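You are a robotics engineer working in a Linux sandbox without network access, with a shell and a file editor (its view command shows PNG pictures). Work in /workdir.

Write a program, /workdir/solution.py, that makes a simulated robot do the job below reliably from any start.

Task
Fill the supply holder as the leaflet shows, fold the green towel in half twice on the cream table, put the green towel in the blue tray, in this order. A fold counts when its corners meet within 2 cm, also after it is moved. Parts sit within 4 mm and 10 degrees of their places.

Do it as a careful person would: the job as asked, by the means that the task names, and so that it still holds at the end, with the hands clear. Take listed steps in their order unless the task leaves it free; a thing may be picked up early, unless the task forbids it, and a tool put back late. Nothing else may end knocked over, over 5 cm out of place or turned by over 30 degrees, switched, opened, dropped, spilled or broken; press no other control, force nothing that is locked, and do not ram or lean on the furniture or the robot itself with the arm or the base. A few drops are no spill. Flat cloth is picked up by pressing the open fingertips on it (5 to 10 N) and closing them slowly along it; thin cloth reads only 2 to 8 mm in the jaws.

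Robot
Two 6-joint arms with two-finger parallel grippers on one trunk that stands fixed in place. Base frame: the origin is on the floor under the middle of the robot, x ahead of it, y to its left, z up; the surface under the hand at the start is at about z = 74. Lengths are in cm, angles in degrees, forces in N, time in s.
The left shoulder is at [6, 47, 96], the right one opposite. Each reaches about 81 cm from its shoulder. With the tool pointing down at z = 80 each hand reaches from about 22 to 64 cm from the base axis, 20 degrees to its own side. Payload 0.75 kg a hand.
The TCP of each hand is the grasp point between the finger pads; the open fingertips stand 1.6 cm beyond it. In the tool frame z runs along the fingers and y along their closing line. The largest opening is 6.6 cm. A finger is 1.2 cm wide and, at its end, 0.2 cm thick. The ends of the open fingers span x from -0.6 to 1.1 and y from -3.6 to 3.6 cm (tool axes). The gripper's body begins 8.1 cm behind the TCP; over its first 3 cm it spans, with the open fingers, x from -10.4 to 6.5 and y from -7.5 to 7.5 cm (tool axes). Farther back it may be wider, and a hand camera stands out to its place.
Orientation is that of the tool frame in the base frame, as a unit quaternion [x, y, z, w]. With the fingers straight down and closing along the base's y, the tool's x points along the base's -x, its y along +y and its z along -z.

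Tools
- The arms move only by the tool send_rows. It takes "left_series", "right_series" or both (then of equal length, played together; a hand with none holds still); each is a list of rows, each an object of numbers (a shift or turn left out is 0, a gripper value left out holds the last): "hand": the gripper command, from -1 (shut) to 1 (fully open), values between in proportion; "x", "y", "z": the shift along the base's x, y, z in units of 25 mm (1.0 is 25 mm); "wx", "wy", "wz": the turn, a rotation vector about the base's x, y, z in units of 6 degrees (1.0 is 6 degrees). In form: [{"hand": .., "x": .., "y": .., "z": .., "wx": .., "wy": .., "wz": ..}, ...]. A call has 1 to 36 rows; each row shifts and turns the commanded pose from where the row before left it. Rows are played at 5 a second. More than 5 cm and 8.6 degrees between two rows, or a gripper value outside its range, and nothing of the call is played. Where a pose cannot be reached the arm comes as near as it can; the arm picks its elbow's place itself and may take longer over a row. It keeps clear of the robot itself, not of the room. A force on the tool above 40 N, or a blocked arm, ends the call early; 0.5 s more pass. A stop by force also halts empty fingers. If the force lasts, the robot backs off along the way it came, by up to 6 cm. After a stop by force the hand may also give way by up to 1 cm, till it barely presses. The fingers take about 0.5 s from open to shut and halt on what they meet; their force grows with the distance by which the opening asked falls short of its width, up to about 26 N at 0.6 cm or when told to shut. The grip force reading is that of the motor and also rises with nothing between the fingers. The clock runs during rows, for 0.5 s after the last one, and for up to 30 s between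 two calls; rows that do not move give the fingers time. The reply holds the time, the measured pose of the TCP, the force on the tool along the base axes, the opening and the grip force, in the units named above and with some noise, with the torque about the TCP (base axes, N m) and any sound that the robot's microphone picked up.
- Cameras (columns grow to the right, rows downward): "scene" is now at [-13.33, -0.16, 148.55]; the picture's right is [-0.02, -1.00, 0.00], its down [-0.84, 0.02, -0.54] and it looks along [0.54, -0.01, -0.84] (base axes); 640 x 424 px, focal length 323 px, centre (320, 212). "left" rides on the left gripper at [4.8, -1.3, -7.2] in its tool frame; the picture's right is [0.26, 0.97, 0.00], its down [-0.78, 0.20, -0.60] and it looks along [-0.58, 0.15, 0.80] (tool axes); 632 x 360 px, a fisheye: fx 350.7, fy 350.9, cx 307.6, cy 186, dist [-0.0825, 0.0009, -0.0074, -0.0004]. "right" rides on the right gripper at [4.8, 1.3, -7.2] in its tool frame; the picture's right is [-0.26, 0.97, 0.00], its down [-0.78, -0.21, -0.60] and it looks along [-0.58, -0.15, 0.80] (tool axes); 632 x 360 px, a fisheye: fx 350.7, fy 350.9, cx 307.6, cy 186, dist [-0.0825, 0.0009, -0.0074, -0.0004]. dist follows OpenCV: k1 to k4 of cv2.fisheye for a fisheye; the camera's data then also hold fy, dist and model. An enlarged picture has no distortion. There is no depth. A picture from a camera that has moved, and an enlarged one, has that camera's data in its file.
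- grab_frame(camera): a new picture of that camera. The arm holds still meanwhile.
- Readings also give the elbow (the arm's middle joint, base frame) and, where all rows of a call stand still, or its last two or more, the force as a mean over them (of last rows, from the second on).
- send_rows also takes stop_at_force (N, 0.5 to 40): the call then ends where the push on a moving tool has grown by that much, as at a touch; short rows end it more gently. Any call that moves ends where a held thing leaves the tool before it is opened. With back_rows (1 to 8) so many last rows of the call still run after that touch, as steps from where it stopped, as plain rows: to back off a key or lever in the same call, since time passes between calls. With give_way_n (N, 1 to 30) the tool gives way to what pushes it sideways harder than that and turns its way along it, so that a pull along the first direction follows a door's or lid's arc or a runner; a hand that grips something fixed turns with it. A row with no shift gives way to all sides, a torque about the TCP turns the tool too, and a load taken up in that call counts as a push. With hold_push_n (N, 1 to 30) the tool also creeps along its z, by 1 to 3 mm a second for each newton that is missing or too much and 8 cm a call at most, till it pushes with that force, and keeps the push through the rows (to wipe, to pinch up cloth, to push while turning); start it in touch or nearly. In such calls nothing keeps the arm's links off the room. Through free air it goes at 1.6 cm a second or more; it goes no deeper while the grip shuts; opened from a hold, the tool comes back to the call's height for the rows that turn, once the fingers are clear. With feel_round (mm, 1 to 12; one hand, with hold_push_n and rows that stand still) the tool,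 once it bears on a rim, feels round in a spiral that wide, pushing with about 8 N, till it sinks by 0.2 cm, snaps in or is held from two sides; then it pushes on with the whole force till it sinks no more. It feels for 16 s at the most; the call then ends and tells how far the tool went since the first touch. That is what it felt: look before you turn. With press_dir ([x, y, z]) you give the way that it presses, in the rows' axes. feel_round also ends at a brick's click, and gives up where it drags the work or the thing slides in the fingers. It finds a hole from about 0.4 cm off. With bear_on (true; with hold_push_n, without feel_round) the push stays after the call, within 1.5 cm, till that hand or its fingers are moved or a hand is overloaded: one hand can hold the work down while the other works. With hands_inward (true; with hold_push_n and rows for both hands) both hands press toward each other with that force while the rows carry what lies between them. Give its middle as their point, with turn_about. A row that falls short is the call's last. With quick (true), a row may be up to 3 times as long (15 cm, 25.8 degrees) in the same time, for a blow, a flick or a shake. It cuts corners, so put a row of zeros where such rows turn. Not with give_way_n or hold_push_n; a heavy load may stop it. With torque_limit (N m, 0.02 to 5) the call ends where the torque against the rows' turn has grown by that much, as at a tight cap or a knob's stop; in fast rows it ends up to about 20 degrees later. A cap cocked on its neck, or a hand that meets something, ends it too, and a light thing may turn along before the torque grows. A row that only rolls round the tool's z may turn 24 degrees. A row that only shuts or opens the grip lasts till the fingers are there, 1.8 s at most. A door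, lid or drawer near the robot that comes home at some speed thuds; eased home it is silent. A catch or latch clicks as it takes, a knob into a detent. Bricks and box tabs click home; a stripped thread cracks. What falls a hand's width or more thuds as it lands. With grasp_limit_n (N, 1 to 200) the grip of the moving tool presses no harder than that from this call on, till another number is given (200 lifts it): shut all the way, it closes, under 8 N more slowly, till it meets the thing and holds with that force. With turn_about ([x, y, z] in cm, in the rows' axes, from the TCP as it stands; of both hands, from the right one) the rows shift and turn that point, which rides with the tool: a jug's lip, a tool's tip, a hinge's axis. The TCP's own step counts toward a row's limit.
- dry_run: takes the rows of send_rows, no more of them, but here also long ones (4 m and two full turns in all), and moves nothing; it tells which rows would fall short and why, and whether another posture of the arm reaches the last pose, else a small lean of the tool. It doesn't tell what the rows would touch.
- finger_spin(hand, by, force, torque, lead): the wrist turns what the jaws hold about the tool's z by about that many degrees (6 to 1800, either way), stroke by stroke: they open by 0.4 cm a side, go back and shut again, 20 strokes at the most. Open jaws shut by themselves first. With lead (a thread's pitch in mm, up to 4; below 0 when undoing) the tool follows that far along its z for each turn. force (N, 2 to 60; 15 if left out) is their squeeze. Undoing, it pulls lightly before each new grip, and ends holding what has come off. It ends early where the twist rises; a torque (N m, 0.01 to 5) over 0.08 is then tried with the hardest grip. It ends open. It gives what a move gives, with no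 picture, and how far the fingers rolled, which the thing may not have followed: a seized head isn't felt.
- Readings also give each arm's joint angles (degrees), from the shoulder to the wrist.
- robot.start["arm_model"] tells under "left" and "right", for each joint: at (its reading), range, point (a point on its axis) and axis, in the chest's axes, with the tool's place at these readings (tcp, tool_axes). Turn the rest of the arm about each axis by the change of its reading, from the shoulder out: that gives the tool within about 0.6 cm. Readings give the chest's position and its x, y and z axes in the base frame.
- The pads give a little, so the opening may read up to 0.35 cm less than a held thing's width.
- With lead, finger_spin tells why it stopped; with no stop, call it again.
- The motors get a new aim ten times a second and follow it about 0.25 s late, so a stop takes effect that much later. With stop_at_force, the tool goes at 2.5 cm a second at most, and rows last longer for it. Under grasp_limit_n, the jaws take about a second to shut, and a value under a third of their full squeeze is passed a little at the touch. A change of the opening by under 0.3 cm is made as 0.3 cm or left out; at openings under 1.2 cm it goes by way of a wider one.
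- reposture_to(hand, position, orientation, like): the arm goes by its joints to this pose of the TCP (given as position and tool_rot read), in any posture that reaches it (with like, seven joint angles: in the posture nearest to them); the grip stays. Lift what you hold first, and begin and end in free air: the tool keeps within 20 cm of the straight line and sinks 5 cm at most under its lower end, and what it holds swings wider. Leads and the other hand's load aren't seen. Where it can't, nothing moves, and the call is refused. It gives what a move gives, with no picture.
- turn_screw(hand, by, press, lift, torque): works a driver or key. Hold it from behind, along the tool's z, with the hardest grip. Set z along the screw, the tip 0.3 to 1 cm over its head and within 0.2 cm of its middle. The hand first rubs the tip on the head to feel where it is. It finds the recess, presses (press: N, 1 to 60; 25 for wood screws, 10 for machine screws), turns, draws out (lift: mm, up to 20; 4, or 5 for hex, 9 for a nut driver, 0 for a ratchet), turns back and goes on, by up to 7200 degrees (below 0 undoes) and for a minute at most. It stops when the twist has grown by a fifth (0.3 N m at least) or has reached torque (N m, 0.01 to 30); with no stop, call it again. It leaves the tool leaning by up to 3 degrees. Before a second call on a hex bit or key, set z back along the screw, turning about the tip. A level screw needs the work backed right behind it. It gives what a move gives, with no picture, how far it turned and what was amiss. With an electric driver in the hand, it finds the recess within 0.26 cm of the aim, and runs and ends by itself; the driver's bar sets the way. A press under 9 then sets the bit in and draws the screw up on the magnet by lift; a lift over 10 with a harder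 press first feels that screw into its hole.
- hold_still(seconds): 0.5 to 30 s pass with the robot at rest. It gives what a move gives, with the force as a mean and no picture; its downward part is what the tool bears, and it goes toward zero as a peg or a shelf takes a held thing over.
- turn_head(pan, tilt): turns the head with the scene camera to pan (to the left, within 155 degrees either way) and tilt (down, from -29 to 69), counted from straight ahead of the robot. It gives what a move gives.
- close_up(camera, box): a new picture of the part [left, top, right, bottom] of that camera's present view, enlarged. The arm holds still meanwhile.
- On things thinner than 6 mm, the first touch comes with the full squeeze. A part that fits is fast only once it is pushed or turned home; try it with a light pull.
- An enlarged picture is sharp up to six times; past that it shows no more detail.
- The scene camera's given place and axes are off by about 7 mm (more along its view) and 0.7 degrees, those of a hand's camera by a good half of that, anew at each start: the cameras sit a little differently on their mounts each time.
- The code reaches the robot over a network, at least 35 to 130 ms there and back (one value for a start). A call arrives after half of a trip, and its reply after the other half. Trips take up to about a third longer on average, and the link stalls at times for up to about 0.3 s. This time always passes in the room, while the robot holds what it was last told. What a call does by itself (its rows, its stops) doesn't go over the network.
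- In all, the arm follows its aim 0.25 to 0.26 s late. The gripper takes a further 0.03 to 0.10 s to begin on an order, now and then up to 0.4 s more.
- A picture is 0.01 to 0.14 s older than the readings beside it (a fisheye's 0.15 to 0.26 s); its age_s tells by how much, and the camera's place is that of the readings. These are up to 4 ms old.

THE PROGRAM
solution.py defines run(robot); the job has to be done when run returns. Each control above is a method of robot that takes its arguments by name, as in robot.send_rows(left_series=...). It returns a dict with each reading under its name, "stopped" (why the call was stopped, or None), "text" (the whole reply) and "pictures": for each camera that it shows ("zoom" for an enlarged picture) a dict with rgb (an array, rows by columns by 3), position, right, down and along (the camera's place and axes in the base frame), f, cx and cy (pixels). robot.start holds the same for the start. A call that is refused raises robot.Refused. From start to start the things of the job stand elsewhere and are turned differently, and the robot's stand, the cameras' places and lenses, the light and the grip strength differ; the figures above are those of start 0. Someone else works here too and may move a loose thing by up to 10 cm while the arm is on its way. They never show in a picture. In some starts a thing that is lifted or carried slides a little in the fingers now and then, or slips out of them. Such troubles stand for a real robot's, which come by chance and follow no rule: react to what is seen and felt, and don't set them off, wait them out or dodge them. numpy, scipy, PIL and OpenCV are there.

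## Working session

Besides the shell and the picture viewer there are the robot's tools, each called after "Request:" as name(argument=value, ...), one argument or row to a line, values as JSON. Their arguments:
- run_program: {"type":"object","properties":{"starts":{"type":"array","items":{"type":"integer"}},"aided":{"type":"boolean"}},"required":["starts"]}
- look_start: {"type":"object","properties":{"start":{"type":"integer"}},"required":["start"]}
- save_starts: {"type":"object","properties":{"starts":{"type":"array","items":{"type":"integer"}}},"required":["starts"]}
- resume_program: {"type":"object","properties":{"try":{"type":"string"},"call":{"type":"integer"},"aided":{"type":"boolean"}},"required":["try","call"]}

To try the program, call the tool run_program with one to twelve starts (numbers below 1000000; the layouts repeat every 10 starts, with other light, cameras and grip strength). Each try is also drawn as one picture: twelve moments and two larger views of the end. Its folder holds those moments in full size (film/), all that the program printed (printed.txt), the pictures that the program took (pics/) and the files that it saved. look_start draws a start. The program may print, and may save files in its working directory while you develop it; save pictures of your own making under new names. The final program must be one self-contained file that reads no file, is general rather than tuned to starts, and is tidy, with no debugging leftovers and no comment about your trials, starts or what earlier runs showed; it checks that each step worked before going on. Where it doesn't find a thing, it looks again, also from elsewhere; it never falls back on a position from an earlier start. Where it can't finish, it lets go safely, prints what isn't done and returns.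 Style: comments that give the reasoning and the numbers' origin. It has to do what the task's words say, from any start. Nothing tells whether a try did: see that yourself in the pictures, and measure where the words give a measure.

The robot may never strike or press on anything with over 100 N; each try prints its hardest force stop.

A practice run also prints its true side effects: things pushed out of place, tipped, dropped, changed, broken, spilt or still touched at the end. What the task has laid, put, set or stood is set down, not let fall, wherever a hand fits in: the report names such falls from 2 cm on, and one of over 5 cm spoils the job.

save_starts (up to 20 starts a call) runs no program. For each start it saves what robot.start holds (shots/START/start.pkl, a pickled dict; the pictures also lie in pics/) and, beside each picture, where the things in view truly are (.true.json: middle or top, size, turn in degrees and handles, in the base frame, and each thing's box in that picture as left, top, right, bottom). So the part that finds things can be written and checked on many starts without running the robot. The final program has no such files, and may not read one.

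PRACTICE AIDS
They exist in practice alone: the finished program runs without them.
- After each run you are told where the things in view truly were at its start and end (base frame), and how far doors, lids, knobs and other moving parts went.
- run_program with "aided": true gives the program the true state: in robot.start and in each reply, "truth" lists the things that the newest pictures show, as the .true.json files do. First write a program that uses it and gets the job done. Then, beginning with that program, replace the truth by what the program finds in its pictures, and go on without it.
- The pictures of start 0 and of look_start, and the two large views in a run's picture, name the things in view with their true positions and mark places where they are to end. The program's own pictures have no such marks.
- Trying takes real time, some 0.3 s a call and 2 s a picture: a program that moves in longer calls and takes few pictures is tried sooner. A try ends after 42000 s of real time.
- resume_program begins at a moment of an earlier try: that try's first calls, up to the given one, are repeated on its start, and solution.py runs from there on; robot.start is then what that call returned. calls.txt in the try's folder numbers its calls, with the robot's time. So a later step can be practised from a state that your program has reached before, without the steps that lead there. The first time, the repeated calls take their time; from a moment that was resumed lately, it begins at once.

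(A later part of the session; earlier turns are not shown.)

```bash
cd /workdir && cat src/20_robot.py; ls dev | tr '\n' ' '; cat dev/devlib.py 2>/dev/null | head -120
```

```text
# ---------------------------------------------------------------- arms

def finger_rings(opening):
    """Cross-sections of both fingers from tip to root, in tool axes, four corners each (measured in side views)."""
    sections = [(1.7, -0.5, 0.75, 0.0, 0.25), (0.85, -0.75, 0.95, 0.0, 0.5), (0.0, -1.0, 1.1, 0.0, 0.8),
                (-1.0, -1.35, 1.3, 0.05, 1.2), (-2.0, -1.7, 1.5, 0.1, 1.6), (-3.0, -2.15, 1.8, 0.15, 2.0),
                (-4.0, -2.6, 2.1, 0.2, 2.3), (-5.5, -3.1, 2.8, 0.3, 2.7)]   # z, x from, x to, inner and outer face
    return np.array([[[[x, side * (opening / 2 + y), z] for x in (x0, x1) for y in (inner, outer)]
                      for z, x0, x1, inner, outer in sections] for side in (-1, 1)])


def hand_points(opening):
    """Points on the outside of the hand, in tool axes: fingers, their rail, and the cameras on both sides."""
    rings = finger_rings(opening)
    boxes = [([-2, -7.6, -9.8], [2, 7.6, -7.3]), ([2, -2.3, -9.4], [6.4, 2.3, -7.0]),
             ([-12, -2.3, -13.8], [-7, 2.3, -9.4])]
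    solid = [np.stack(np.meshgrid(*(np.linspace(a, b, int((b - a) / 1.5) + 2) for a, b in zip(*box))), -1)
             for box in boxes]
    return np.vstack([p.reshape(-1, 3) for p in [rings, (rings[:, :, 1] + rings[:, :, 3]) / 2] + solid])


def tool(yaw=0.0, lean=0.0):
    """Tool axes: fingers down, the hand leaning towards the robot by lean, all turned about the vertical by yaw."""
    return rot([0, 0, yaw]) @ rot([0, -lean, 0]) @ DOWN


def tips(xy, height, axes):
    """The pose that has the middle of the fingertips this high over the table."""
    return at(xy, TABLE + height) - TIP * axes[:, 2], axes


class Arm:
    """One arm: its kinematics and what has been learned of the error of its readings.

    'True' poses are in the frame of the scene camera, in which everything is located.
    """

    JOINTS = [0, 1, 3, 4, 5, 6]    # the third of the seven listed joints is locked
    REACH = 59.3                   # shoulder to wrist: 60.6 when stretched, less a margin
    WRIST = 20.0                   # wrist to TCP (arm model)
    # Degrees that each joint's command has to go back before friction lets the joint follow. Measured by
    # reversing them, and taken a little low so as not to overshoot; the shoulder's holds at 50 cm of reach.
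    PLAY = np.array([0.35, 1.3, 0.9, 0.2, 0.1, 0.0])

    def __init__(self, rig, side):
        self.rig, self.side = rig, side
        self.sign = 1 if side == "left" else -1
        self.model = rig.state["arm_model"][side]
        self.chest = np.array(rig.state["chest position"], float)
        self.shoulder = self.chest + self.model["point"][1]
        self.ready = [32, self.sign * 38, 98], DOWN   # on the robot's side of the things, and over them
        self.sightings = []        # (read TCP, Jacobian, error as turn and shift)
        self.mount = None          # true less given place of the hand camera, tool axes
        self.lead = np.zeros(6)    # where each joint's command stands in its play, from -1 to 1

    def reading(self, name):
        return self.rig.state[f"{self.side}_{name}"]

    @property
    def width(self):
        return self.reading("grip_width")

    def read_pose(self):
        return np.array(self.reading("position"), float), Rotation.from_quat(self.reading("tool_rot")).as_matrix()

    def _kinematics(self, angles):
        """TCP, tool axes, and the Jacobian (turn, shift) per degree of each joint."""
        m, turn, shift, axes, points = self.model, np.eye(3), self.chest, [], []
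        for j in self.JOINTS:
            axis, point = np.array(m["axis"][j]), np.array(m["point"][j])
            axes.append(turn @ axis)
            points.append(turn @ point + shift)
            step = rot(axis * (angles[j] - m["at"][j]))
            shift, turn = shift + turn @ (point - step @ point), turn @ step
        tcp, axes = turn @ m["tcp"] + shift, np.array(axes)
        jacobian = np.hstack([axes, np.radians(np.cross(axes, tcp - np.array(points)))]).T
        return tcp, turn @ np.array(m["tool_axes"]).T, jacobian

    def _jacobian_at(self, pos, axes):
        angles = np.array(self.reading("joint angles"), float)
        for _ in range(25):
            tcp, tool, jacobian = self._kinematics(angles)
            miss = np.r_[rotvec(axes @ tool.T), pos - tcp]
            if norm(miss) < 0.3:
                break
            step = np.linalg.solve(jacobian.T @ jacobian + 1e-3 * np.eye(6), jacobian.T @ miss)
            angles[self.JOINTS] += step / max(1, np.abs(step).max() / 20)
        return jacobian

    @staticmethod
    def _covariance(a, b):
        """Prior of the error at two poses: offsets of the joints (the wrist's are the large ones),
        the scene camera's own error, and a part that changes over a hand's length or two."""
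        joints = np.diag(np.square([1.0, 1.0, 1.0, 4.0, 2.0, 3.0]))
        common = np.diag(np.square([0.5] * 3 + [1.0] * 3))
        local = np.diag(np.square([0.5] * 3 + [0.35] * 3)) * np.exp(-0.5 * (norm(a[0] - b[0]) / 15) ** 2)
        return a[1] @ joints @ b[1].T + common + local

    def learn(self, pos, axes):
        """Note that the tool is truly at this pose now."""
        read_pos, read_axes = self.read_pose()
        error = np.r_[rotvec(axes @ read_axes.T), pos - read_pos]
        self.sightings = [s for s in self.sightings if norm(s[0] - read_pos) > 2.5]
        self.sightings.append((read_pos, self._jacobian_at(read_pos, read_axes), error))
        play = np.diag(np.square(([0.35] * 3 + [0.15] * 3) * len(self.sightings)))
        gram = np.block([[self._covariance(a, b) for b in self.sightings] for a in self.sightings])
        self.weights = np.linalg.solve(gram + play, np.concatenate([s[2] for s in self.sightings]))

    def error(self, pos, axes):
        """Expected error (turn, shift) of the readings at a pose: a Gaussian process over the sightings."""
        if not self.sightings:
            return np.zeros(6)
        here = (pos, self._jacobian_at(pos, axes))
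        return np.hstack([self._covariance(here, s) for s in self.sightings]) @ self.weights

    def pose(self):
        """Best estimate of the true pose."""
        pos, axes = self.read_pose()
        error = self.error(pos, axes)
        return pos + error[3:], rot(error[:3]) @ axes

    def fingertips(self):
        """Best estimate of the point between the fingertips."""
        pos, axes = self.pose()
        return pos + TIP * axes[:, 2]

    def to_reading(self, pos, axes):
        """What the arm will read when it is truly at this pose."""
        error = np.zeros(6)
        for _ in range(2):
            error = self.error(pos - error[3:], rot(-error[:3]) @ axes)
        return pos - error[3:], rot(-error[:3]) @ axes

    def reaches(self, pos, axes):
        pos, axes = self.to_reading(np.asarray(pos, float), axes)
        return norm(pos - self.WRIST * axes[:, 2] - self.shoulder) < self.REACH

    def lean_for(self, xy, height, axes):
        """How far the hand has to lean back towards the robot for its fingertips to reach this place."""
        leans = (lean for lean in range(0, 30, 2) if self.reaches(*tips(xy, height, rot([0, -lean, 0]) @ axes)))
        return next(leans, 30)

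    def reachable(self, xy, height, axes):
        """The fingertips' pose, with as much of that lean as the reach asks."""
        return tips(xy, height, rot([0, -self.lean_for(xy, height, axes), 0]) @ axes)

    def look(self):
        """A hand picture, its camera placed by the best estimate; view.tcp and view.tool are the pose with it."""
        self.rig.call("hold_still", seconds=0.5)  # the picture is up to 0.26 s old: let the arm settle
        return self.view(self.rig.call("grab_frame", camera=self.side)["pictures"][self.side])

    def view(self, picture):
        view, (read_pos, read_axes) = View(picture), self.read_pose()
        if self.mount is not None:
            view.pos = view.pos + read_axes @ self.mount
        view = view.moved(self.error(read_pos, read_axes), read_pos)
        view.tcp, view.tool = self.pose()
        return view

    def correct(self, change):
        """Learn from a picture whose camera had to be moved by change (about the TCP) to fit."""
        pos, axes = self.pose()
        self.learn(pos + change[3:], rot(change[:3]) @ axes)

    def go(self, *poses, **options):
        return self.rig.move({self: poses}, **options)

    def can_go(self, *poses):
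        """Whether the robot itself expects to get through these poses."""
        reply = self.rig.robot.dry_run(**{f"{self.side}_series": [row(leg) for leg in self.legs(poses)]})
        return not reply.get(f"{self.side} hand would fall short")

    def legs(self, poses):
        """The (turn, shift) from each of these true poses to the next, beginning where the tool is."""
        read = [self.read_pose()] + [self.to_reading(np.asarray(p, float), r) for p, r in poses]
        return [np.r_[rotvec(b[1] @ a[1].T), b[0] - a[0]] for a, b in zip(read, read[1:])]

    def rows(self, steps):
        """Rows for these steps (turn, shift), with the play added for each joint that reverses."""
        angles, rows = np.array(self.reading("joint angles"), float), []
        for step in steps:
            tcp, _, jacobian = self._kinematics(angles)
            turns = np.linalg.solve(jacobian.T @ jacobian + 1e-5 * np.eye(6), jacobian.T @ step).clip(-20, 20)
            angles[self.JOINTS] += turns
            cross = np.clip(self.lead + np.clip(turns / 0.08, -1, 1), -1, 1) - self.lead
            self.lead += cross
            play = self.PLAY * [1, norm((tcp - self.shoulder)[:2]) / 50, 1, 1, 1, 1]
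            rows.append(row(step + jacobian @ (cross * play / 2)))
        return rows

    def nudge(self, point, shift, down=0.0):
        """Shift a point of the tool (tool axes) sideways by a few millimetres while the tool sinks by down.

        The shift is left to the wrist, whose play is the smallest: half a centimetre tilts the tool by under
        two degrees, and shoulder and elbow need not reverse. A small roll to and fro keeps the wrist from sticking.
        """
        axes = self.pose()[1]
        wrist = self._kinematics(np.array(self.reading("joint angles"), float))[2][:, 3:5]
        moves = wrist[3:] + np.radians(np.cross(wrist[:3].T, axes @ point)).T
        step = wrist @ np.linalg.lstsq(moves[:2], shift[:2], rcond=0.1)[0].clip(-3, 3) - np.r_[0, 0, 0, UP * down]
        roll = np.r_[2 * self.read_pose()[1][:, 2], 0, 0, 0]
        return self.send(self.rows([step / 2 + roll, step / 2 - roll]))["stopped"]

    def send(self, rows, **options):
        return self.rig.call("send_rows", **{f"{self.side}_series": rows}, **options)

    def grip(self, width, rows=3, **options):
        return self.send([{"hand": hand_value(width)}] + [{}] * (rows - 1), **options)


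def hand_value(width):
    """Gripper command for an opening in cm."""
    return float(np.clip(2 * width / FULL - 1, -1, 1))


def row(step):
    """A row of send_rows from a turn in degrees and a shift in cm."""
    return dict(zip(("wx", "wy", "wz", "x", "y", "z"), (np.asarray(step, float) / np.repeat([6, 2.5], 3)).tolist()))


SCENE_PIVOT = np.array([50.0, 0.0, TABLE])


class Rig:
    """The robot with its latest readings."""

    def __init__(self, robot):
        self.robot, self.state = robot, dict(robot.start)
        self.left, self.right = Arm(self, "left"), Arm(self, "right")
        self.frame = None                 # the scene camera's whole view, for aiming its enlargements
        self.scene_error = np.zeros(6)    # its true less its given place: turn about SCENE_PIVOT, shift

    def call(self, name, **arguments):
        reply = getattr(self.robot, name)(**arguments)
        self.state.update(reply)
        return reply

    def play(self, paths, speed, opening):
        """Send the rows that lead through these poses. Returns why the robot stopped, or None."""
        steps = {arm: [] for arm in paths}
        for legs in zip(*(arm.legs(poses) for arm, poses in paths.items())):
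            # Five rows a second; 3.4 cm and 6 degrees a row leave room for the play under the rows' limit.
            count = int(np.ceil(max(max(norm(leg[3:]) * 5 / min(speed, 17), norm(leg[:3]) / 6, 2) for leg in legs)))
            for arm, leg in zip(paths, legs):
                steps[arm] += [leg / count] * count
        series = {arm: arm.rows(steps[arm]) for arm in paths}
        for rows in series.values():
            if opening is not None:
                rows[0]["hand"] = hand_value(opening)
        for first in range(0, len(next(iter(series.values()))), 36):
            part = slice(first, first + 36)
            ends = {arm: arm.read_pose()[0] + np.sum(steps[arm][part], axis=0)[3:] for arm in paths}
            stopped = self.call("send_rows", **{f"{arm.side}_series": series[arm][part] for arm in paths})["stopped"]
            if stopped or any(norm(arm.read_pose()[0] - ends[arm]) > 4 for arm in paths):
                break
        return stopped

    def move(self, paths, speed=15.0, opening=None, cloth=False):
        """Lead one or both tools through lists of true poses, at speed cm/s. Tells whether they got there.

        A pose that is out of reach ends the robot's call, so the move goes on from there to the next one. Cloth
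        that settles flatter in the fingers also ends it, as if it had left them: then the move is just resumed.
        """
        for _ in range(5):
            routes = {arm: np.array([arm.pose()[0]] + [pos for pos, _ in poses]) for arm, poses in paths.items()}
            stopped = self.play(paths, speed, opening)
            gaps = [norm(route - arm.pose()[0]) for arm, route in routes.items()]
            if not stopped and max(gap[-1] for gap in gaps) < 2.5:
                return True
            log('  SHORT',[(a.side,a.pose()[0],r[1:].ravel()) for a,r in routes.items()],stopped and stopped[:70],self.state['text'][:200]) #DEV
            if stopped and not (cloth and "left the tool" in stopped):
                break
            if not stopped and len(gaps[0]) == 2:   # it is the last pose that is out of reach
                break
            detours = sum(gap[:-1] + gap[1:] - norm(np.diff(route, axis=0))
                          for gap, route in zip(gaps, routes.values()))
            leg = min(np.argmin(detours) + (not stopped), len(detours) - 1)
            paths = {arm: poses[leg:] for arm, poses in paths.items()}
        return False

    def park(self):
        """Both hands up and to the sides, where they hide nothing from the scene camera."""
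        self.move({arm: [([25, arm.sign * 50, 108], DOWN)] for arm in (self.left, self.right)}, speed=20)

    def withdraw(self):
        """Let go of anything in the fingers, go straight up out of the way of things, and park."""
        arms = (self.left, self.right)
        for arm in arms:
            arm.grip(arm.width + 1.5)   # no wider, as other things may stand close by
        self.move({arm: [(at(pos, max(pos[2], TABLE + 14)), axes)] for arm in arms for pos, axes in [arm.pose()]}, 12)
        self.park()

    def aim_head(self, pan, tilt):
        self.call("turn_head", pan=pan, tilt=tilt)
        self.call("hold_still", seconds=0.5)
        self.frame = View(self.call("grab_frame", camera="scene")["pictures"]["scene"])

    def zoom(self, points, margin=4):
        """An enlarged scene picture that shows these points."""
        frame = self.frame.moved(self.scene_error, SCENE_PIVOT)
        uv = frame.project(np.asarray(points, float).reshape(-1, 3))
        low = np.clip(uv.min(0) - margin, 0, frame.size - 20)
        high = np.clip(uv.max(0) + margin, low + 19, frame.size - 1)
        reply = self.call("close_up", camera="scene", box=[int(v) for v in np.r_[low, high]])
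        return View(reply["pictures"]["zoom"]).moved(self.scene_error, SCENE_PIVOT)


def persist(rig, step, *arguments, tries=3, regroup=None):
    """Do a step, starting it afresh with empty, parked hands (and after regroup) at each setback."""
    for _ in range(tries):
        try:
            return step(*arguments)
        except Setback as setback:
            reason = str(setback)
            print(f"Setback: {reason}.")
            log('SETBACK',reason) #DEV
            rig.withdraw()
            if regroup:
                regroup()
    raise Trouble(reason)
005_start0.pkl 005_start13.pkl 005_start25.pkl base0.py cloth_070.py cloth_079.py cloth_080.py cloth_084.py cloth_085.py cloth_086.py cloth_091.py cloth_103.py cloth_NL.py cloth_T1.py corners.py cs.sh devlib.py devlib_old.py ed.py exp1.py exp10.py exp11.py exp12.py exp13.py exp14.py exp15.py exp16.py exp17.py exp18.py exp19.py exp2.py exp20.py exp21.py exp22.py exp23.py exp24.py exp25.py exp26.py exp27.py exp28.py exp29.py exp3.py exp30.py exp31.py exp32.py exp33.py exp34.py exp35.py exp36.py exp37.py exp38.py exp39.py exp4.py exp40.py exp41.py exp42.py exp43.py exp44.py exp45.py exp46.py exp47.py exp48.py exp49.py exp5.py exp50.py exp51.py exp52.py exp53.py exp54.py exp55.py exp56.py exp57.py exp58.py exp59.py exp6.py exp60.py exp61.py exp62.py exp7.py exp8.py exp9.py fill_086.py fill_091.py fill_092.py fill_094.py fill_095.py final_096.py final_103.py final_110.py final_111.py fit_holder.py fit_holder2.py fit_parts.py fs.sh ik.py jfit.py joints.py l1.sh last.sh lib.py lint.py mk.sh mm.py mock.py mock2.py off.py recm.py recm2.py robot_086.py rs.sh sb.py seen.pkl shape.py show.sh t10.py t11.py t3.py t4.py t5.py t6.py t7.py t8.py t9.py t_col.py t_col2.py t_col3.py t_f1.py t_f2.py t_fall.py t_fv.py t_grip.py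 t_h308.py t_held.py t_land.py t_leaf.py t_mid.py t_mount.py t_moved.py t_parts.py t_pin.py t_pinch.py t_pl.py t_s.py t_seat.py t_surv2.py t_survey.py t_sw.py towel_align.py 
# ---- dev helpers
import pickle as _pickle
LOG=open('log.txt','w')
np.set_printoptions(precision=2,suppress=True,linewidth=200)
import time as _time
_T0=_time.time()
def log(*a): print(f'[{_time.time()-_T0:.0f}]',*a,file=LOG,flush=True)
def truth(rig,name):
    for t in rig.state.get('truth',[]):
        if t['name']==name: return t
def st(arm):
    p,R=arm.pose()
    return f"{arm.side} t={arm.rig.state['t']} p={p} w={rotvec(R@DOWN.T)} F={arm.reading('force')} width={arm.width} gf={arm.reading('gripper_force')}"
def fold_err(rig):
    t=truth(rig,'green towel');c=np.array(t['own_corners']);return f"L {c[3]-c[0]} R {c[2]-c[1]} open {t['lies_open']} top {t['top_z']}"
def tipof(a):
    p,R=a.pose(); return p+TIP*R[:,2]
_K=[0]
def keep(view,things,others=(),mask=None):
    im=view.rgb.copy()
    if mask is not None: im[mask>0]=im[mask>0]//2+np.uint8([40,0,0])
    for t in things:
        for a in seen_edges(view,t,others,mask)[1]: cv2.circle(im,(int(a[0]*16),int(a[1]*16)),11,(0,255,255),-1,cv2.LINE_AA,4)
    _K[0]+=1; cv2.imwrite(f'k{_K[0]:03d}.jpg',im[:,:,::-1])
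def tpart(rig,name):
    t=next((t for t in rig.state.get('truth',[]) if all(w in t['name'] for w in name.split())),None)
    return t and (t['centre'],t['tilt'])
def tfoot(rig,part):
    t=next((t for t in rig.state.get('truth',[]) if all(w in t['name'] for w in part.name.split())),None)
    return t and (np.array(t['centre'])-[0,0,part.height/2+74.8],t['tilt'])

def cs(rig,shot=None):
    if shot is not None: rig.zoom(shot+block([-17,-22,0],[17,22,5]))
    t=truth(rig,'green towel')
    if not t: return 'no truth'
    c=np.array(t['own_corners']);return f"{(c[0]).round(1).tolist()}+{(c[1:]-c[0]).round(1).tolist()} max {norm(c[:,None]-c[None]).max():.1f} top {t['top_z']}"
def keept(t):
    im=t.plan.draw(t.view,t.view.rgb)[90:-90,90:-90].copy()
    for a in t.plan.index(t.outline[::3])-90: im[int(np.clip(a[1],0,im.shape[0]-1)),int(np.clip(a[0],0,im.shape[1]-1))]=(255,0,0)
    _K[0]+=1; cv2.imwrite(f'k{_K[0]:03d}.jpg',np.rot90(im.transpose(1,0,2),2)[:,:,::-1])

def snap(rig,name,p,r=12):
    v=rig.zoom(p+block([-r,-r,0],[r,r,3])); _K[0]+=1; cv2.imwrite(f'k{_K[0]:03d}.jpg',v.rgb[:,:,::-1]); log('SNAP',name,_K[0],cs(rig),round(rig.right.width,2),tipof(rig.right))
def savecal(rig,**k):
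    _pickle.dump(dict(k,arms=[{n:getattr(a,n,None) for n in ('sightings','weights','mount','model')} for a in (rig.left,rig.right)],err=rig.scene_error,frame={n:(v if n!='rgb' else None) for n,v in rig.frame.__dict__.items()}),open('cal.pkl','wb'))
def loadcal(robot):
    import base64
    c=_pickle.loads(base64.b64decode(CAL)); st0=dict(robot.start); st0['arm_model']={s:d['model'] for s,d in zip(('left','right'),c['arms'])}
    class R: start=st0
    rig=Rig(R); rig.robot=robot
    for a,d in zip((rig.left,rig.right),c['arms']): a.__dict__.update(d)
    rig.scene_error=c['err']; rig.frame=View.__new__(View); rig.frame.__dict__.update(c['frame'])
    return rig,c
def corners(rig):
    t=truth(rig,'green towel'); return np.array(t['own_corners']) if t else np.zeros((4,3))
SKIP_FILL=False
def shot(arm,name):
    v=arm.view(arm.rig.call("grab_frame",camera=arm.side)["pictures"][arm.side]); _K[0]+=1
    im=v.rgb[:,:,::-1].copy(); cv2.putText(im,f'{name} {arm.width:.2f}',(200,20),0,.6,(255,0,255),2); cv2.imwrite(f'k{_K[0]:03d}.jpg',im); log('SHOT',name,_K[0],arm.width,tipof(arm),cs(arm.rig))
def saveview(a,name):
    v=a.view(a.rig.call('grab_frame',camera=a.side)['pictures'][a.side]); _pickle.dump({k:x for k,x in v.__dict__.items() if k!='maps'},open(f'{name}_{a.side}.pkl','wb'))
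def draw(robot,**k):
    rng=np.random.default_rng(int(abs(robot.start['left_position'][0]*1e4+robot.start['pictures']['scene']['rgb'].sum())))
    return {n:v[rng.integers(len(v))] for n,v in k.items()}
def pat(rig,spots,z=1.0):
    arm=rig.right; pack=look_for(rig,find_towel,'towel'); c=pack.corners
    for a,b in spots:
        p=c[1]+a*AHEAD+b*unit(c[0]-c[1]); R=tool(90)
        arm.go(tips(p,9,R),tips(p,4,R),speed=17,opening=0.3); arm.go(tips(p,z,R),speed=5); log('  pat',tipof(arm),arm.reading('force')); arm.go(tips(p,7,R),speed=12)
    rig.park(); snap(rig,'PATTED',pack.middle)
def after(*a): pass
def cloth_only():
    global SKIP_FILL; SKIP_FILL=True
    def cal(s):
        first_sighting(s.arm,look_for(s.rig,find_towel,'towel')); s.rig.park()
    Filler.calibrate=cal
def rel(rig):
    t=truth(rig,'blue tray'); c=corners(rig)
    return (c[0]-t['centre'])[:2] if t else None

REC=[]
def record(arm,name,**k):
    v=arm.view(arm.rig.call("grab_frame",camera=arm.side)["pictures"][arm.side])
    REC.append(dict(k,name=name,P=dict(P),width=arm.width,corners=corners(arm.rig),view={n:x for n,x in v.__dict__.items() if n!='maps'}))
    _pickle.dump(REC,open('rec.pkl','wb')); log('REC',name,len(REC)-1,arm.width,cs(arm.rig))
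def before(self): pass

SCN=[]
def scene(rig,name,v):
    SCN.append(dict(name=name,corners=corners(rig),tip=tipof(rig.right),view={n:x for n,x in v.__dict__.items() if n!='maps'})); _pickle.dump(SCN,open('scn.pkl','wb'))

def trayat(rig):
    t=truth(rig,'blue tray'); return np.array(t['centre'][:2]) if t else np.zeros(2)
def trel(rig): return corners(rig)[0][:2]-trayat(rig)
P={}
def tpose(rig,part):
    t=next((t for t in rig.state.get('truth',[]) if all(w in t['name'] for w in part.name.split())),None)
    return t and {k:t[k] for k in t if k not in('name','size','box','handles')}
FV=[]
def saveview2(v,f,part):
    pk=lambda t:(type(t).__name__,getattr(t,'name',None),t.pos,t.axes)
    FV.append(dict(view={n:x for n,x in v.__dict__.items() if n!='maps'},width=f.arm.width,part=pk(part),others=[pk(t) for t in f.others(part)+[f.holder,f.leaflet]],truth=tpose(f.rig,part))); _pickle.dump(FV,open('fv.pkl','wb'))
```

```bash
cd /workdir && for r in 107 108; do for d in runs/${r}_*; do echo "$d $(grep -h VAR $d/log.txt | cut -c1-110)"; grep -h -E "SEEN folded twice|SNAP (drawn|END)|^\[[0-9]*\] TRAY " $d/log.txt | sed -E 's/^\[[0-9]+\] //; s/SEEN folded twice \[[^]]*\] \[[^]]*\]/table/' | awk '!(/^table/ && s++)' | cut -c1-150; done; done
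```

```text
runs/107_start492 [0] VAR {'feed': 1.4, 'in': 4, 'short': 3.45, 'slack': -4.2, 'quick': 1}
table [36.3, 1.9, 74.2]+[[0.2, -0.7, 0.2], [0.3, -0.9, 0.9], [0.2, -1.5, -0.1]] max 1.5 top 76.3
SNAP drawn 18 [37.1, -15.1, 74.7]+[[0.3, -0.8, 0.1], [0.0, -1.6, 1.2], [0.1, -1.0, -0.2]] max 2.0 top 76.6 6.54 [ 27.57 -51.12  98.13]
runs/107_start493 [0] VAR {'feed': 1.4, 'in': 4, 'short': 3.45, 'slack': -4.2, 'quick': 1}
table [34.3, 0.8, 74.2]+[[0.3, -0.5, 0.2], [0.4, -0.9, 1.2], [0.2, -1.4, -0.1]] max 1.6 top 76.4
SNAP drawn 18 [34.9, -15.5, 76.2]+[[0.3, -0.4, -0.2], [-0.4, -1.0, -0.2], [-0.4, -1.1, -1.7]] max 2.1 top 77.4 6.6 [ 27.76 -50.85  98.  ]
runs/107_start494 [0] VAR {'feed': 2.3, 'in': 4.5, 'short': 3.45, 'slack': -4.2, 'quick': 1}
table [34.2, 0.7, 74.1]+[[-0.2, -0.1, 0.2], [-0.3, -0.6, 0.8], [-0.2, -1.7, 0.0]] max 1.7 top 76.0
SNAP drawn 18 [35.8, -16.1, 74.7]+[[-0.2, -0.4, 0.2], [-0.8, -1.3, 1.2], [0.4, -0.3, -0.2]] max 2.1 top 76.7 6.54 [ 27.53 -51.15  98.04]
runs/107_start495 [0] VAR {'feed': 2.0, 'in': 4.5, 'short': 3.45, 'slack': -4.2, 'quick': 1}
table [34.1, 0.0, 74.2]+[[0.0, -0.4, 0.3], [-0.1, -0.8, 0.8], [0.1, -1.3, -0.1]] max 1.3 top 76.1
SNAP drawn 18 [34.0, -17.4, 75.9]+[[0.2, -0.3, 0.0], [-0.1, -0.7, 0.0], [0.5, 0.0, -0.6]] max 1.1 top 76.6 6.57 [ 27.57 -50.87  97.91]
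runs/107_start496 [0] VAR {'feed': 1.4, 'in': 3, 'short': 3.45, 'slack': -4.2, 'quick': 1}
table [33.7, -0.2, 74.2]+[[0.7, 0.0, 0.2], [0.4, -0.6, 1.1], [0.5, -1.2, -0.1]] max 1.3 top 76.7
SNAP drawn 18 [35.0, -17.8, 74.7]+[[0.6, -0.5, 0.1], [0.0, -1.6, 1.4], [0.5, -0.6, -0.2]] max 2.1 top 76.8 6.59 [ 27.59 -50.97  98.06]
runs/107_start497 [0] VAR {'feed': 2.3, 'in': 3, 'short': 3.45, 'slack': -4.2, 'quick': 1}
table [40.4, 0.4, 74.2]+[[0.2, -0.3, 0.2], [0.1, -0.8, 0.9], [0.2, -1.5, -0.1]] max 1.5 top 76.0
SNAP drawn 18 [39.2, -16.7, 76.4]+[[0.3, -0.4, -0.2], [-0.3, -1.0, -0.5], [0.3, -0.1, -1.9]] max 1.9 top 76.9 6.6 [ 27.92 -51.31  98.28]
runs/107_start498 [0] VAR {'feed': 2.3, 'in': 3, 'short': 3.45, 'slack': -4.2, 'quick': 1}
table [34.7, -0.7, 74.2]+[[0.2, 0.0, 0.2], [0.1, -0.3, 1.0], [0.2, -1.3, -0.1]] max 1.5 top 76.4
SNAP drawn 18 [35.8, -17.0, 74.7]+[[0.2, -0.6, 0.1], [-0.1, -1.1, 1.3], [0.1, -1.0, -0.2]] max 1.7 top 76.5 6.61 [ 27.39 -51.    97.93]
runs/107_start499 [0] VAR {'feed': 1.7, 'in': 4, 'short': 3.45, 'slack': -4.2, 'quick': 1}
table [35.7, 0.7, 74.3]+[[0.0, -0.2, 0.1], [-0.2, -0.5, 0.8], [0.6, -1.3, -0.2]] max 1.5 top 76.7
SNAP drawn 18 [36.8, -16.1, 74.7]+[[0.1, -0.4, 0.1], [-0.6, -1.4, 1.2], [0.7, -0.6, -0.2]] max 2.1 top 77.3 6.58 [ 27.73 -51.01  98.07]
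runs/107_start600 [0] VAR {'feed': 1.7, 'in': 3, 'short': 3.45, 'slack': -4.2, 'quick': 1}
table [33.7, -0.6, 74.2]+[[0.6, 0.1, 0.2], [0.8, -0.4, 1.4], [0.3, -1.3, -0.1]] max 1.8 top 75.9
SNAP drawn 18 [35.2, -16.8, 76.1]+[[0.3, -0.6, -0.3], [0.1, -1.1, 0.0], [-0.1, -0.7, -1.6]] max 1.7 top 76.2 6.6 [ 27.8  -51.04  97.64]
runs/107_start601 [0] VAR {'feed': 2.0, 'in': 4.5, 'short': 3.45, 'slack': -4.2, 'quick': 1}
table [34.1, 1.4, 74.2]+[[0.7, 0.1, 0.2], [0.8, -0.1, 1.1], [0.3, -1.4, -0.1]] max 1.8 top 76.0
SNAP drawn 18 [34.7, -15.8, 76.4]+[[0.3, -0.2, -0.1], [0.2, -0.4, 0.2], [0.2, -0.3, -1.9]] max 2.1 top 76.6 6.58 [ 27.67 -51.    98.08]
runs/107_start602 [0] VAR {'feed': 1.4, 'in': 3, 'short': 3.45, 'slack': -4.2, 'quick': 1}
table [34.9, 0.7, 74.2]+[[0.4, -0.4, 0.2], [0.6, -0.7, 1.1], [0.3, -1.3, -0.1]] max 1.4 top 76.4
SNAP drawn 18 [34.8, -16.7, 74.7]+[[0.5, -0.7, 0.1], [0.3, -1.4, 1.2], [0.2, -0.9, -0.2]] max 1.9 top 76.6 6.58 [ 27.24 -51.12  97.67]
runs/107_start607 [0] VAR {'feed': 1.4, 'in': 4.5, 'short': 3.45, 'slack': -4.2, 'quick': 1}
table [38.9, 1.5, 74.3]+[[-0.1, -0.7, 0.2], [-0.3, -0.9, 0.8], [0.4, -1.2, -0.2]] max 1.3 top 76.7
SNAP drawn 18 [41.0, -15.3, 77.2]+[[-0.3, -0.5, -1.2], [-0.9, -1.2, -1.3], [0.8, 0.0, -0.6]] max 2.2 top 77.2 6.56 [ 28.15 -51.15  98.41]
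runs/108_start603 [0] VAR {'feed': 1.5, 'sq': 'push', 'over': 1.4, 'in': 3.5, 'short': 3.45, 'quick': 1}
table [35.3, -0.6, 74.3]+[[0.3, 0.1, 0.1], [0.4, -0.4, 1.1], [0.4, -1.3, -0.2]] max 1.6 top 76.5
SNAP drawn 18 [36.2, -20.3, 74.7]+[[0.2, -0.5, 0.1], [-0.1, -1.5, 1.5], [0.4, -0.7, -0.2]] max 2.1 top 76.9 6.59 [ 27.76 -50.77  98.09]
SNAP END 22 [37.0, -16.2, 74.7]+[[0.2, -0.1, 0.1], [-0.2, -1.0, 1.2], [0.4, -0.4, -0.2]] max 1.6 top 77.0 0.0 [ 28.25 -49.73  99.09]
runs/108_start604 [0] VAR {'feed': 1.5, 'sq': 'slide', 'over': 1.4, 'in': 4.5, 'short': 3.45, 'quick': 1}
table [36.1, 3.6, 74.2]+[[-0.4, -0.9, 0.3], [-0.2, -1.1, 0.9], [0.2, -1.3, -0.1]] max 1.4 top 76.3
SNAP drawn 18 [36.9, -16.2, 74.7]+[[-0.2, -2.2, 0.3], [-0.3, -2.6, 1.2], [0.6, -0.3, -0.2]] max 2.9 top 76.6 6.59 [ 27.69 -50.9   98.02]
SNAP END 22 [37.3, -14.3, 74.7]+[[0.3, -0.2, 1.3], [0.3, -0.4, 1.4], [0.5, 0.0, -0.2]] max 1.7 top 76.5 0.0 [ 28.12 -49.75  99.11]
runs/108_start605 [0] VAR {'feed': 1.5, 'sq': 'push', 'over': 0.7, 'in': 3.5, 'short': 3.45, 'quick': 1}
table [35.1, 3.1, 74.2]+[[0.1, -0.2, 0.2], [-0.2, -0.6, 0.9], [0.2, -1.5, -0.1]] max 1.5 top 76.0
SNAP drawn 18 [36.4, -18.0, 74.7]+[[0.1, -0.6, 0.1], [-0.5, -1.5, 1.4], [0.2, -1.1, -0.2]] max 2.1 top 76.7 6.58 [ 27.68 -50.82  98.14]
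SNAP END 22 [36.6, -14.4, 74.6]+[[0.0, -0.2, 0.3], [-0.6, -1.0, 1.1], [0.1, -0.8, -0.1]] max 1.6 top 76.7 0.0 [ 28.41 -49.86  99.3 ]
runs/108_start606 [0] VAR {'feed': 2.5, 'sq': 'push', 'over': 0.7, 'in': 3.5, 'short': 3.45, 'quick': 1}
table [34.4, -1.2, 74.2]+[[0.5, 0.2, 0.2], [0.2, -0.3, 0.9], [0.2, -1.3, -0.1]] max 1.6 top 76.3
SNAP drawn 18 [36.4, -19.9, 74.7]+[[0.5, -0.5, 0.1], [-0.2, -1.5, 1.1], [0.4, -0.5, -0.2]] max 1.9 top 76.8 6.6 [ 27.44 -50.92  97.99]
SNAP END 22 [36.6, -16.0, 74.7]+[[0.5, -0.4, 0.1], [-0.2, -1.4, 1.0], [0.4, -0.5, -0.2]] max 1.7 top 76.8 0.0 [ 28.3  -49.87  99.25]
runs/108_start608 [0] VAR {'feed': 1.5, 'sq': 'slide', 'over': 1.4, 'in': 3.5, 'short': 3.45, 'quick': 1}
table [34.7, 0.6, 74.2]+[[-0.2, -0.7, 0.3], [-0.4, -1.0, 0.6], [0.1, -1.3, -0.1]] max 1.3 top 76.2
SNAP drawn 18 [36.4, -19.1, 74.6]+[[-0.2, -1.1, 0.3], [-0.8, -1.8, 0.7], [-0.1, -1.2, -0.1]] max 2.1 top 77.3 6.59 [ 27.49 -51.02  97.84]
SNAP END 22 [37.0, -16.9, 74.6]+[[-0.6, 0.0, 0.1], [-1.3, -0.1, 0.5], [-0.7, 0.0, -0.1]] max 1.4 top 77.3 0.0 [ 28.2  -49.48  98.98]
runs/108_start609 [0] VAR {'feed': 1.5, 'sq': 'slide', 'over': 0.7, 'in': 3.5, 'short': 3.45, 'quick': 1}
table [33.5, -1.1, 74.2]+[[-0.2, -0.2, 0.1], [-0.2, -0.6, 1.0], [0.5, -1.5, -0.1]] max 1.6 top 76.4
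SNAP drawn 18 [34.2, -20.2, 74.7]+[[-0.1, -0.5, 0.1], [-0.3, -1.3, 1.6], [0.6, -0.6, -0.2]] max 2.1 top 76.8 6.6 [ 27.63 -51.01  97.92]
SNAP END 22 [34.7, -16.2, 74.6]+[[-0.4, 0.0, 0.2], [-0.4, -0.2, 1.7], [0.4, 0.0, -0.1]] max 2.0 top 76.7 0.0 [ 28.48 -49.82  99.22]
runs/108_start610 [0] VAR {'feed': 1.5, 'sq': 'push', 'over': 1.4, 'in': 4.5, 'short': 3.45, 'quick': 1}
table [33.1, -0.9, 74.2]+[[0.0, -0.2, 0.2], [-0.3, -0.7, 0.9], [0.1, -1.3, -0.1]] max 1.3 top 76.4
SNAP drawn 18 [34.5, -20.4, 74.7]+[[0.2, -0.5, 0.2], [-0.5, -1.8, 1.1], [0.5, -0.6, -0.2]] max 2.2 top 76.8 6.55 [ 27.33 -50.87  98.09]
SNAP END 22 [35.0, -16.0, 74.7]+[[0.1, -0.3, 0.2], [-0.6, -1.6, 0.9], [0.4, -0.6, -0.2]] max 1.9 top 76.8 0.0 [ 28.34 -49.77  99.3 ]
runs/108_start611 [0] VAR {'feed': 2.5, 'sq': 'slide', 'over': 0.7, 'in': 4.5, 'short': 3.45, 'quick': 1}
table [35.8, 1.5, 74.2]+[[0.3, -0.5, 0.2], [0.4, -0.8, 1.1], [0.2, -1.3, -0.1]] max 1.4 top 76.3
SNAP drawn 18 [36.1, -18.0, 74.7]+[[0.4, -0.4, 0.1], [0.3, -1.1, 1.4], [0.2, -0.6, -0.2]] max 1.8 top 76.6 6.6 [ 27.31 -51.16  97.99]
SNAP END 22 [36.6, -14.3, 74.7]+[[0.3, 0.0, 0.2], [0.1, 0.0, 1.0], [0.1, 0.0, -0.2]] max 1.2 top 76.6 0.0 [ 28.27 -49.55  99.26]
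runs/108_start612 [0] VAR {'feed': 2.5, 'sq': 'slide', 'over': 1.4, 'in': 4.5, 'short': 3.45, 'quick': 1}
table [34.3, -0.1, 74.2]+[[0.2, -0.4, 0.2], [0.1, -0.7, 1.2], [0.4, -1.4, -0.1]] max 1.5 top 76.2
SNAP drawn 18 [34.1, -20.8, 74.7]+[[0.3, -0.5, 0.1], [0.2, -1.1, 1.2], [0.9, -0.3, -0.2]] max 1.8 top 77.3 6.59 [ 27.58 -50.96  97.74]
SNAP END 22 [34.1, -16.9, 74.7]+[[0.5, 0.0, 0.2], [0.4, -0.4, 1.0], [0.9, 0.0, -0.2]] max 1.4 top 77.2 0.0 [ 28.33 -49.47  99.11]
runs/108_start613 [0] VAR {'feed': 2.5, 'sq': 'slide', 'over': 0.7, 'in': 3.5, 'short': 3.45, 'quick': 1}
table [33.3, 1.3, 74.2]+[[0.0, -0.3, 0.3], [-0.3, -0.8, 0.8], [0.5, -1.3, -0.1]] max 1.4 top 76.3
SNAP drawn 18 [34.6, -18.8, 74.7]+[[0.1, -0.5, 0.2], [-0.3, -1.3, 1.3], [0.7, -0.5, -0.2]] max 2.0 top 76.8 6.58 [ 27.54 -50.74  97.89]
SNAP END 22 [34.7, -14.4, 74.6]+[[-0.2, 0.0, 0.2], [-0.6, -0.1, 1.0], [0.3, 0.0, -0.1]] max 1.4 top 76.7 0.0 [ 28.02 -49.81  99.2 ]
runs/108_start614 [0] VAR {'feed': 2.5, 'sq': 'slide', 'over': 1.4, 'in': 4.5, 'short': 3.45, 'quick': 1}
table [35.2, -0.4, 74.2]+[[0.3, -0.3, 0.2], [0.1, -0.7, 0.9], [0.3, -1.2, -0.1]] max 1.2 top 76.4
SNAP drawn 18 [36.0, -19.6, 74.7]+[[0.3, -0.5, 0.1], [-0.3, -1.5, 1.4], [0.4, -0.7, -0.2]] max 2.1 top 76.7 6.6 [ 27.47 -51.    98.02]
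SNAP END 22 [36.3, -15.2, 74.7]+[[0.4, 0.0, 0.1], [-0.2, 0.0, 2.0], [0.4, 0.0, -0.2]] max 2.3 top 76.7 0.0 [ 28.66 -49.77  99.47]
runs/108_start617 [0] VAR {'feed': 1.5, 'sq': 'push', 'over': 0.7, 'in': 4.5, 'short': 3.45, 'quick': 1}
table [39.6, 1.0, 74.2]+[[0.2, -0.6, 0.2], [0.2, -0.9, 1.0], [0.4, -1.3, -0.1]] max 1.4 top 76.6
SNAP drawn 18 [43.2, -19.0, 74.7]+[[0.5, -0.6, 0.1], [0.3, -1.4, 1.4], [0.7, -0.6, -0.2]] max 2.0 top 76.6 6.61 [ 28.15 -51.37  98.77]
SNAP END 22 [43.1, -15.5, 74.7]+[[0.5, -0.6, 0.1], [0.3, -1.3, 1.1], [0.7, -0.6, -0.2]] max 1.7 top 76.7 0.0 [ 28.34 -49.97  99.67]
```

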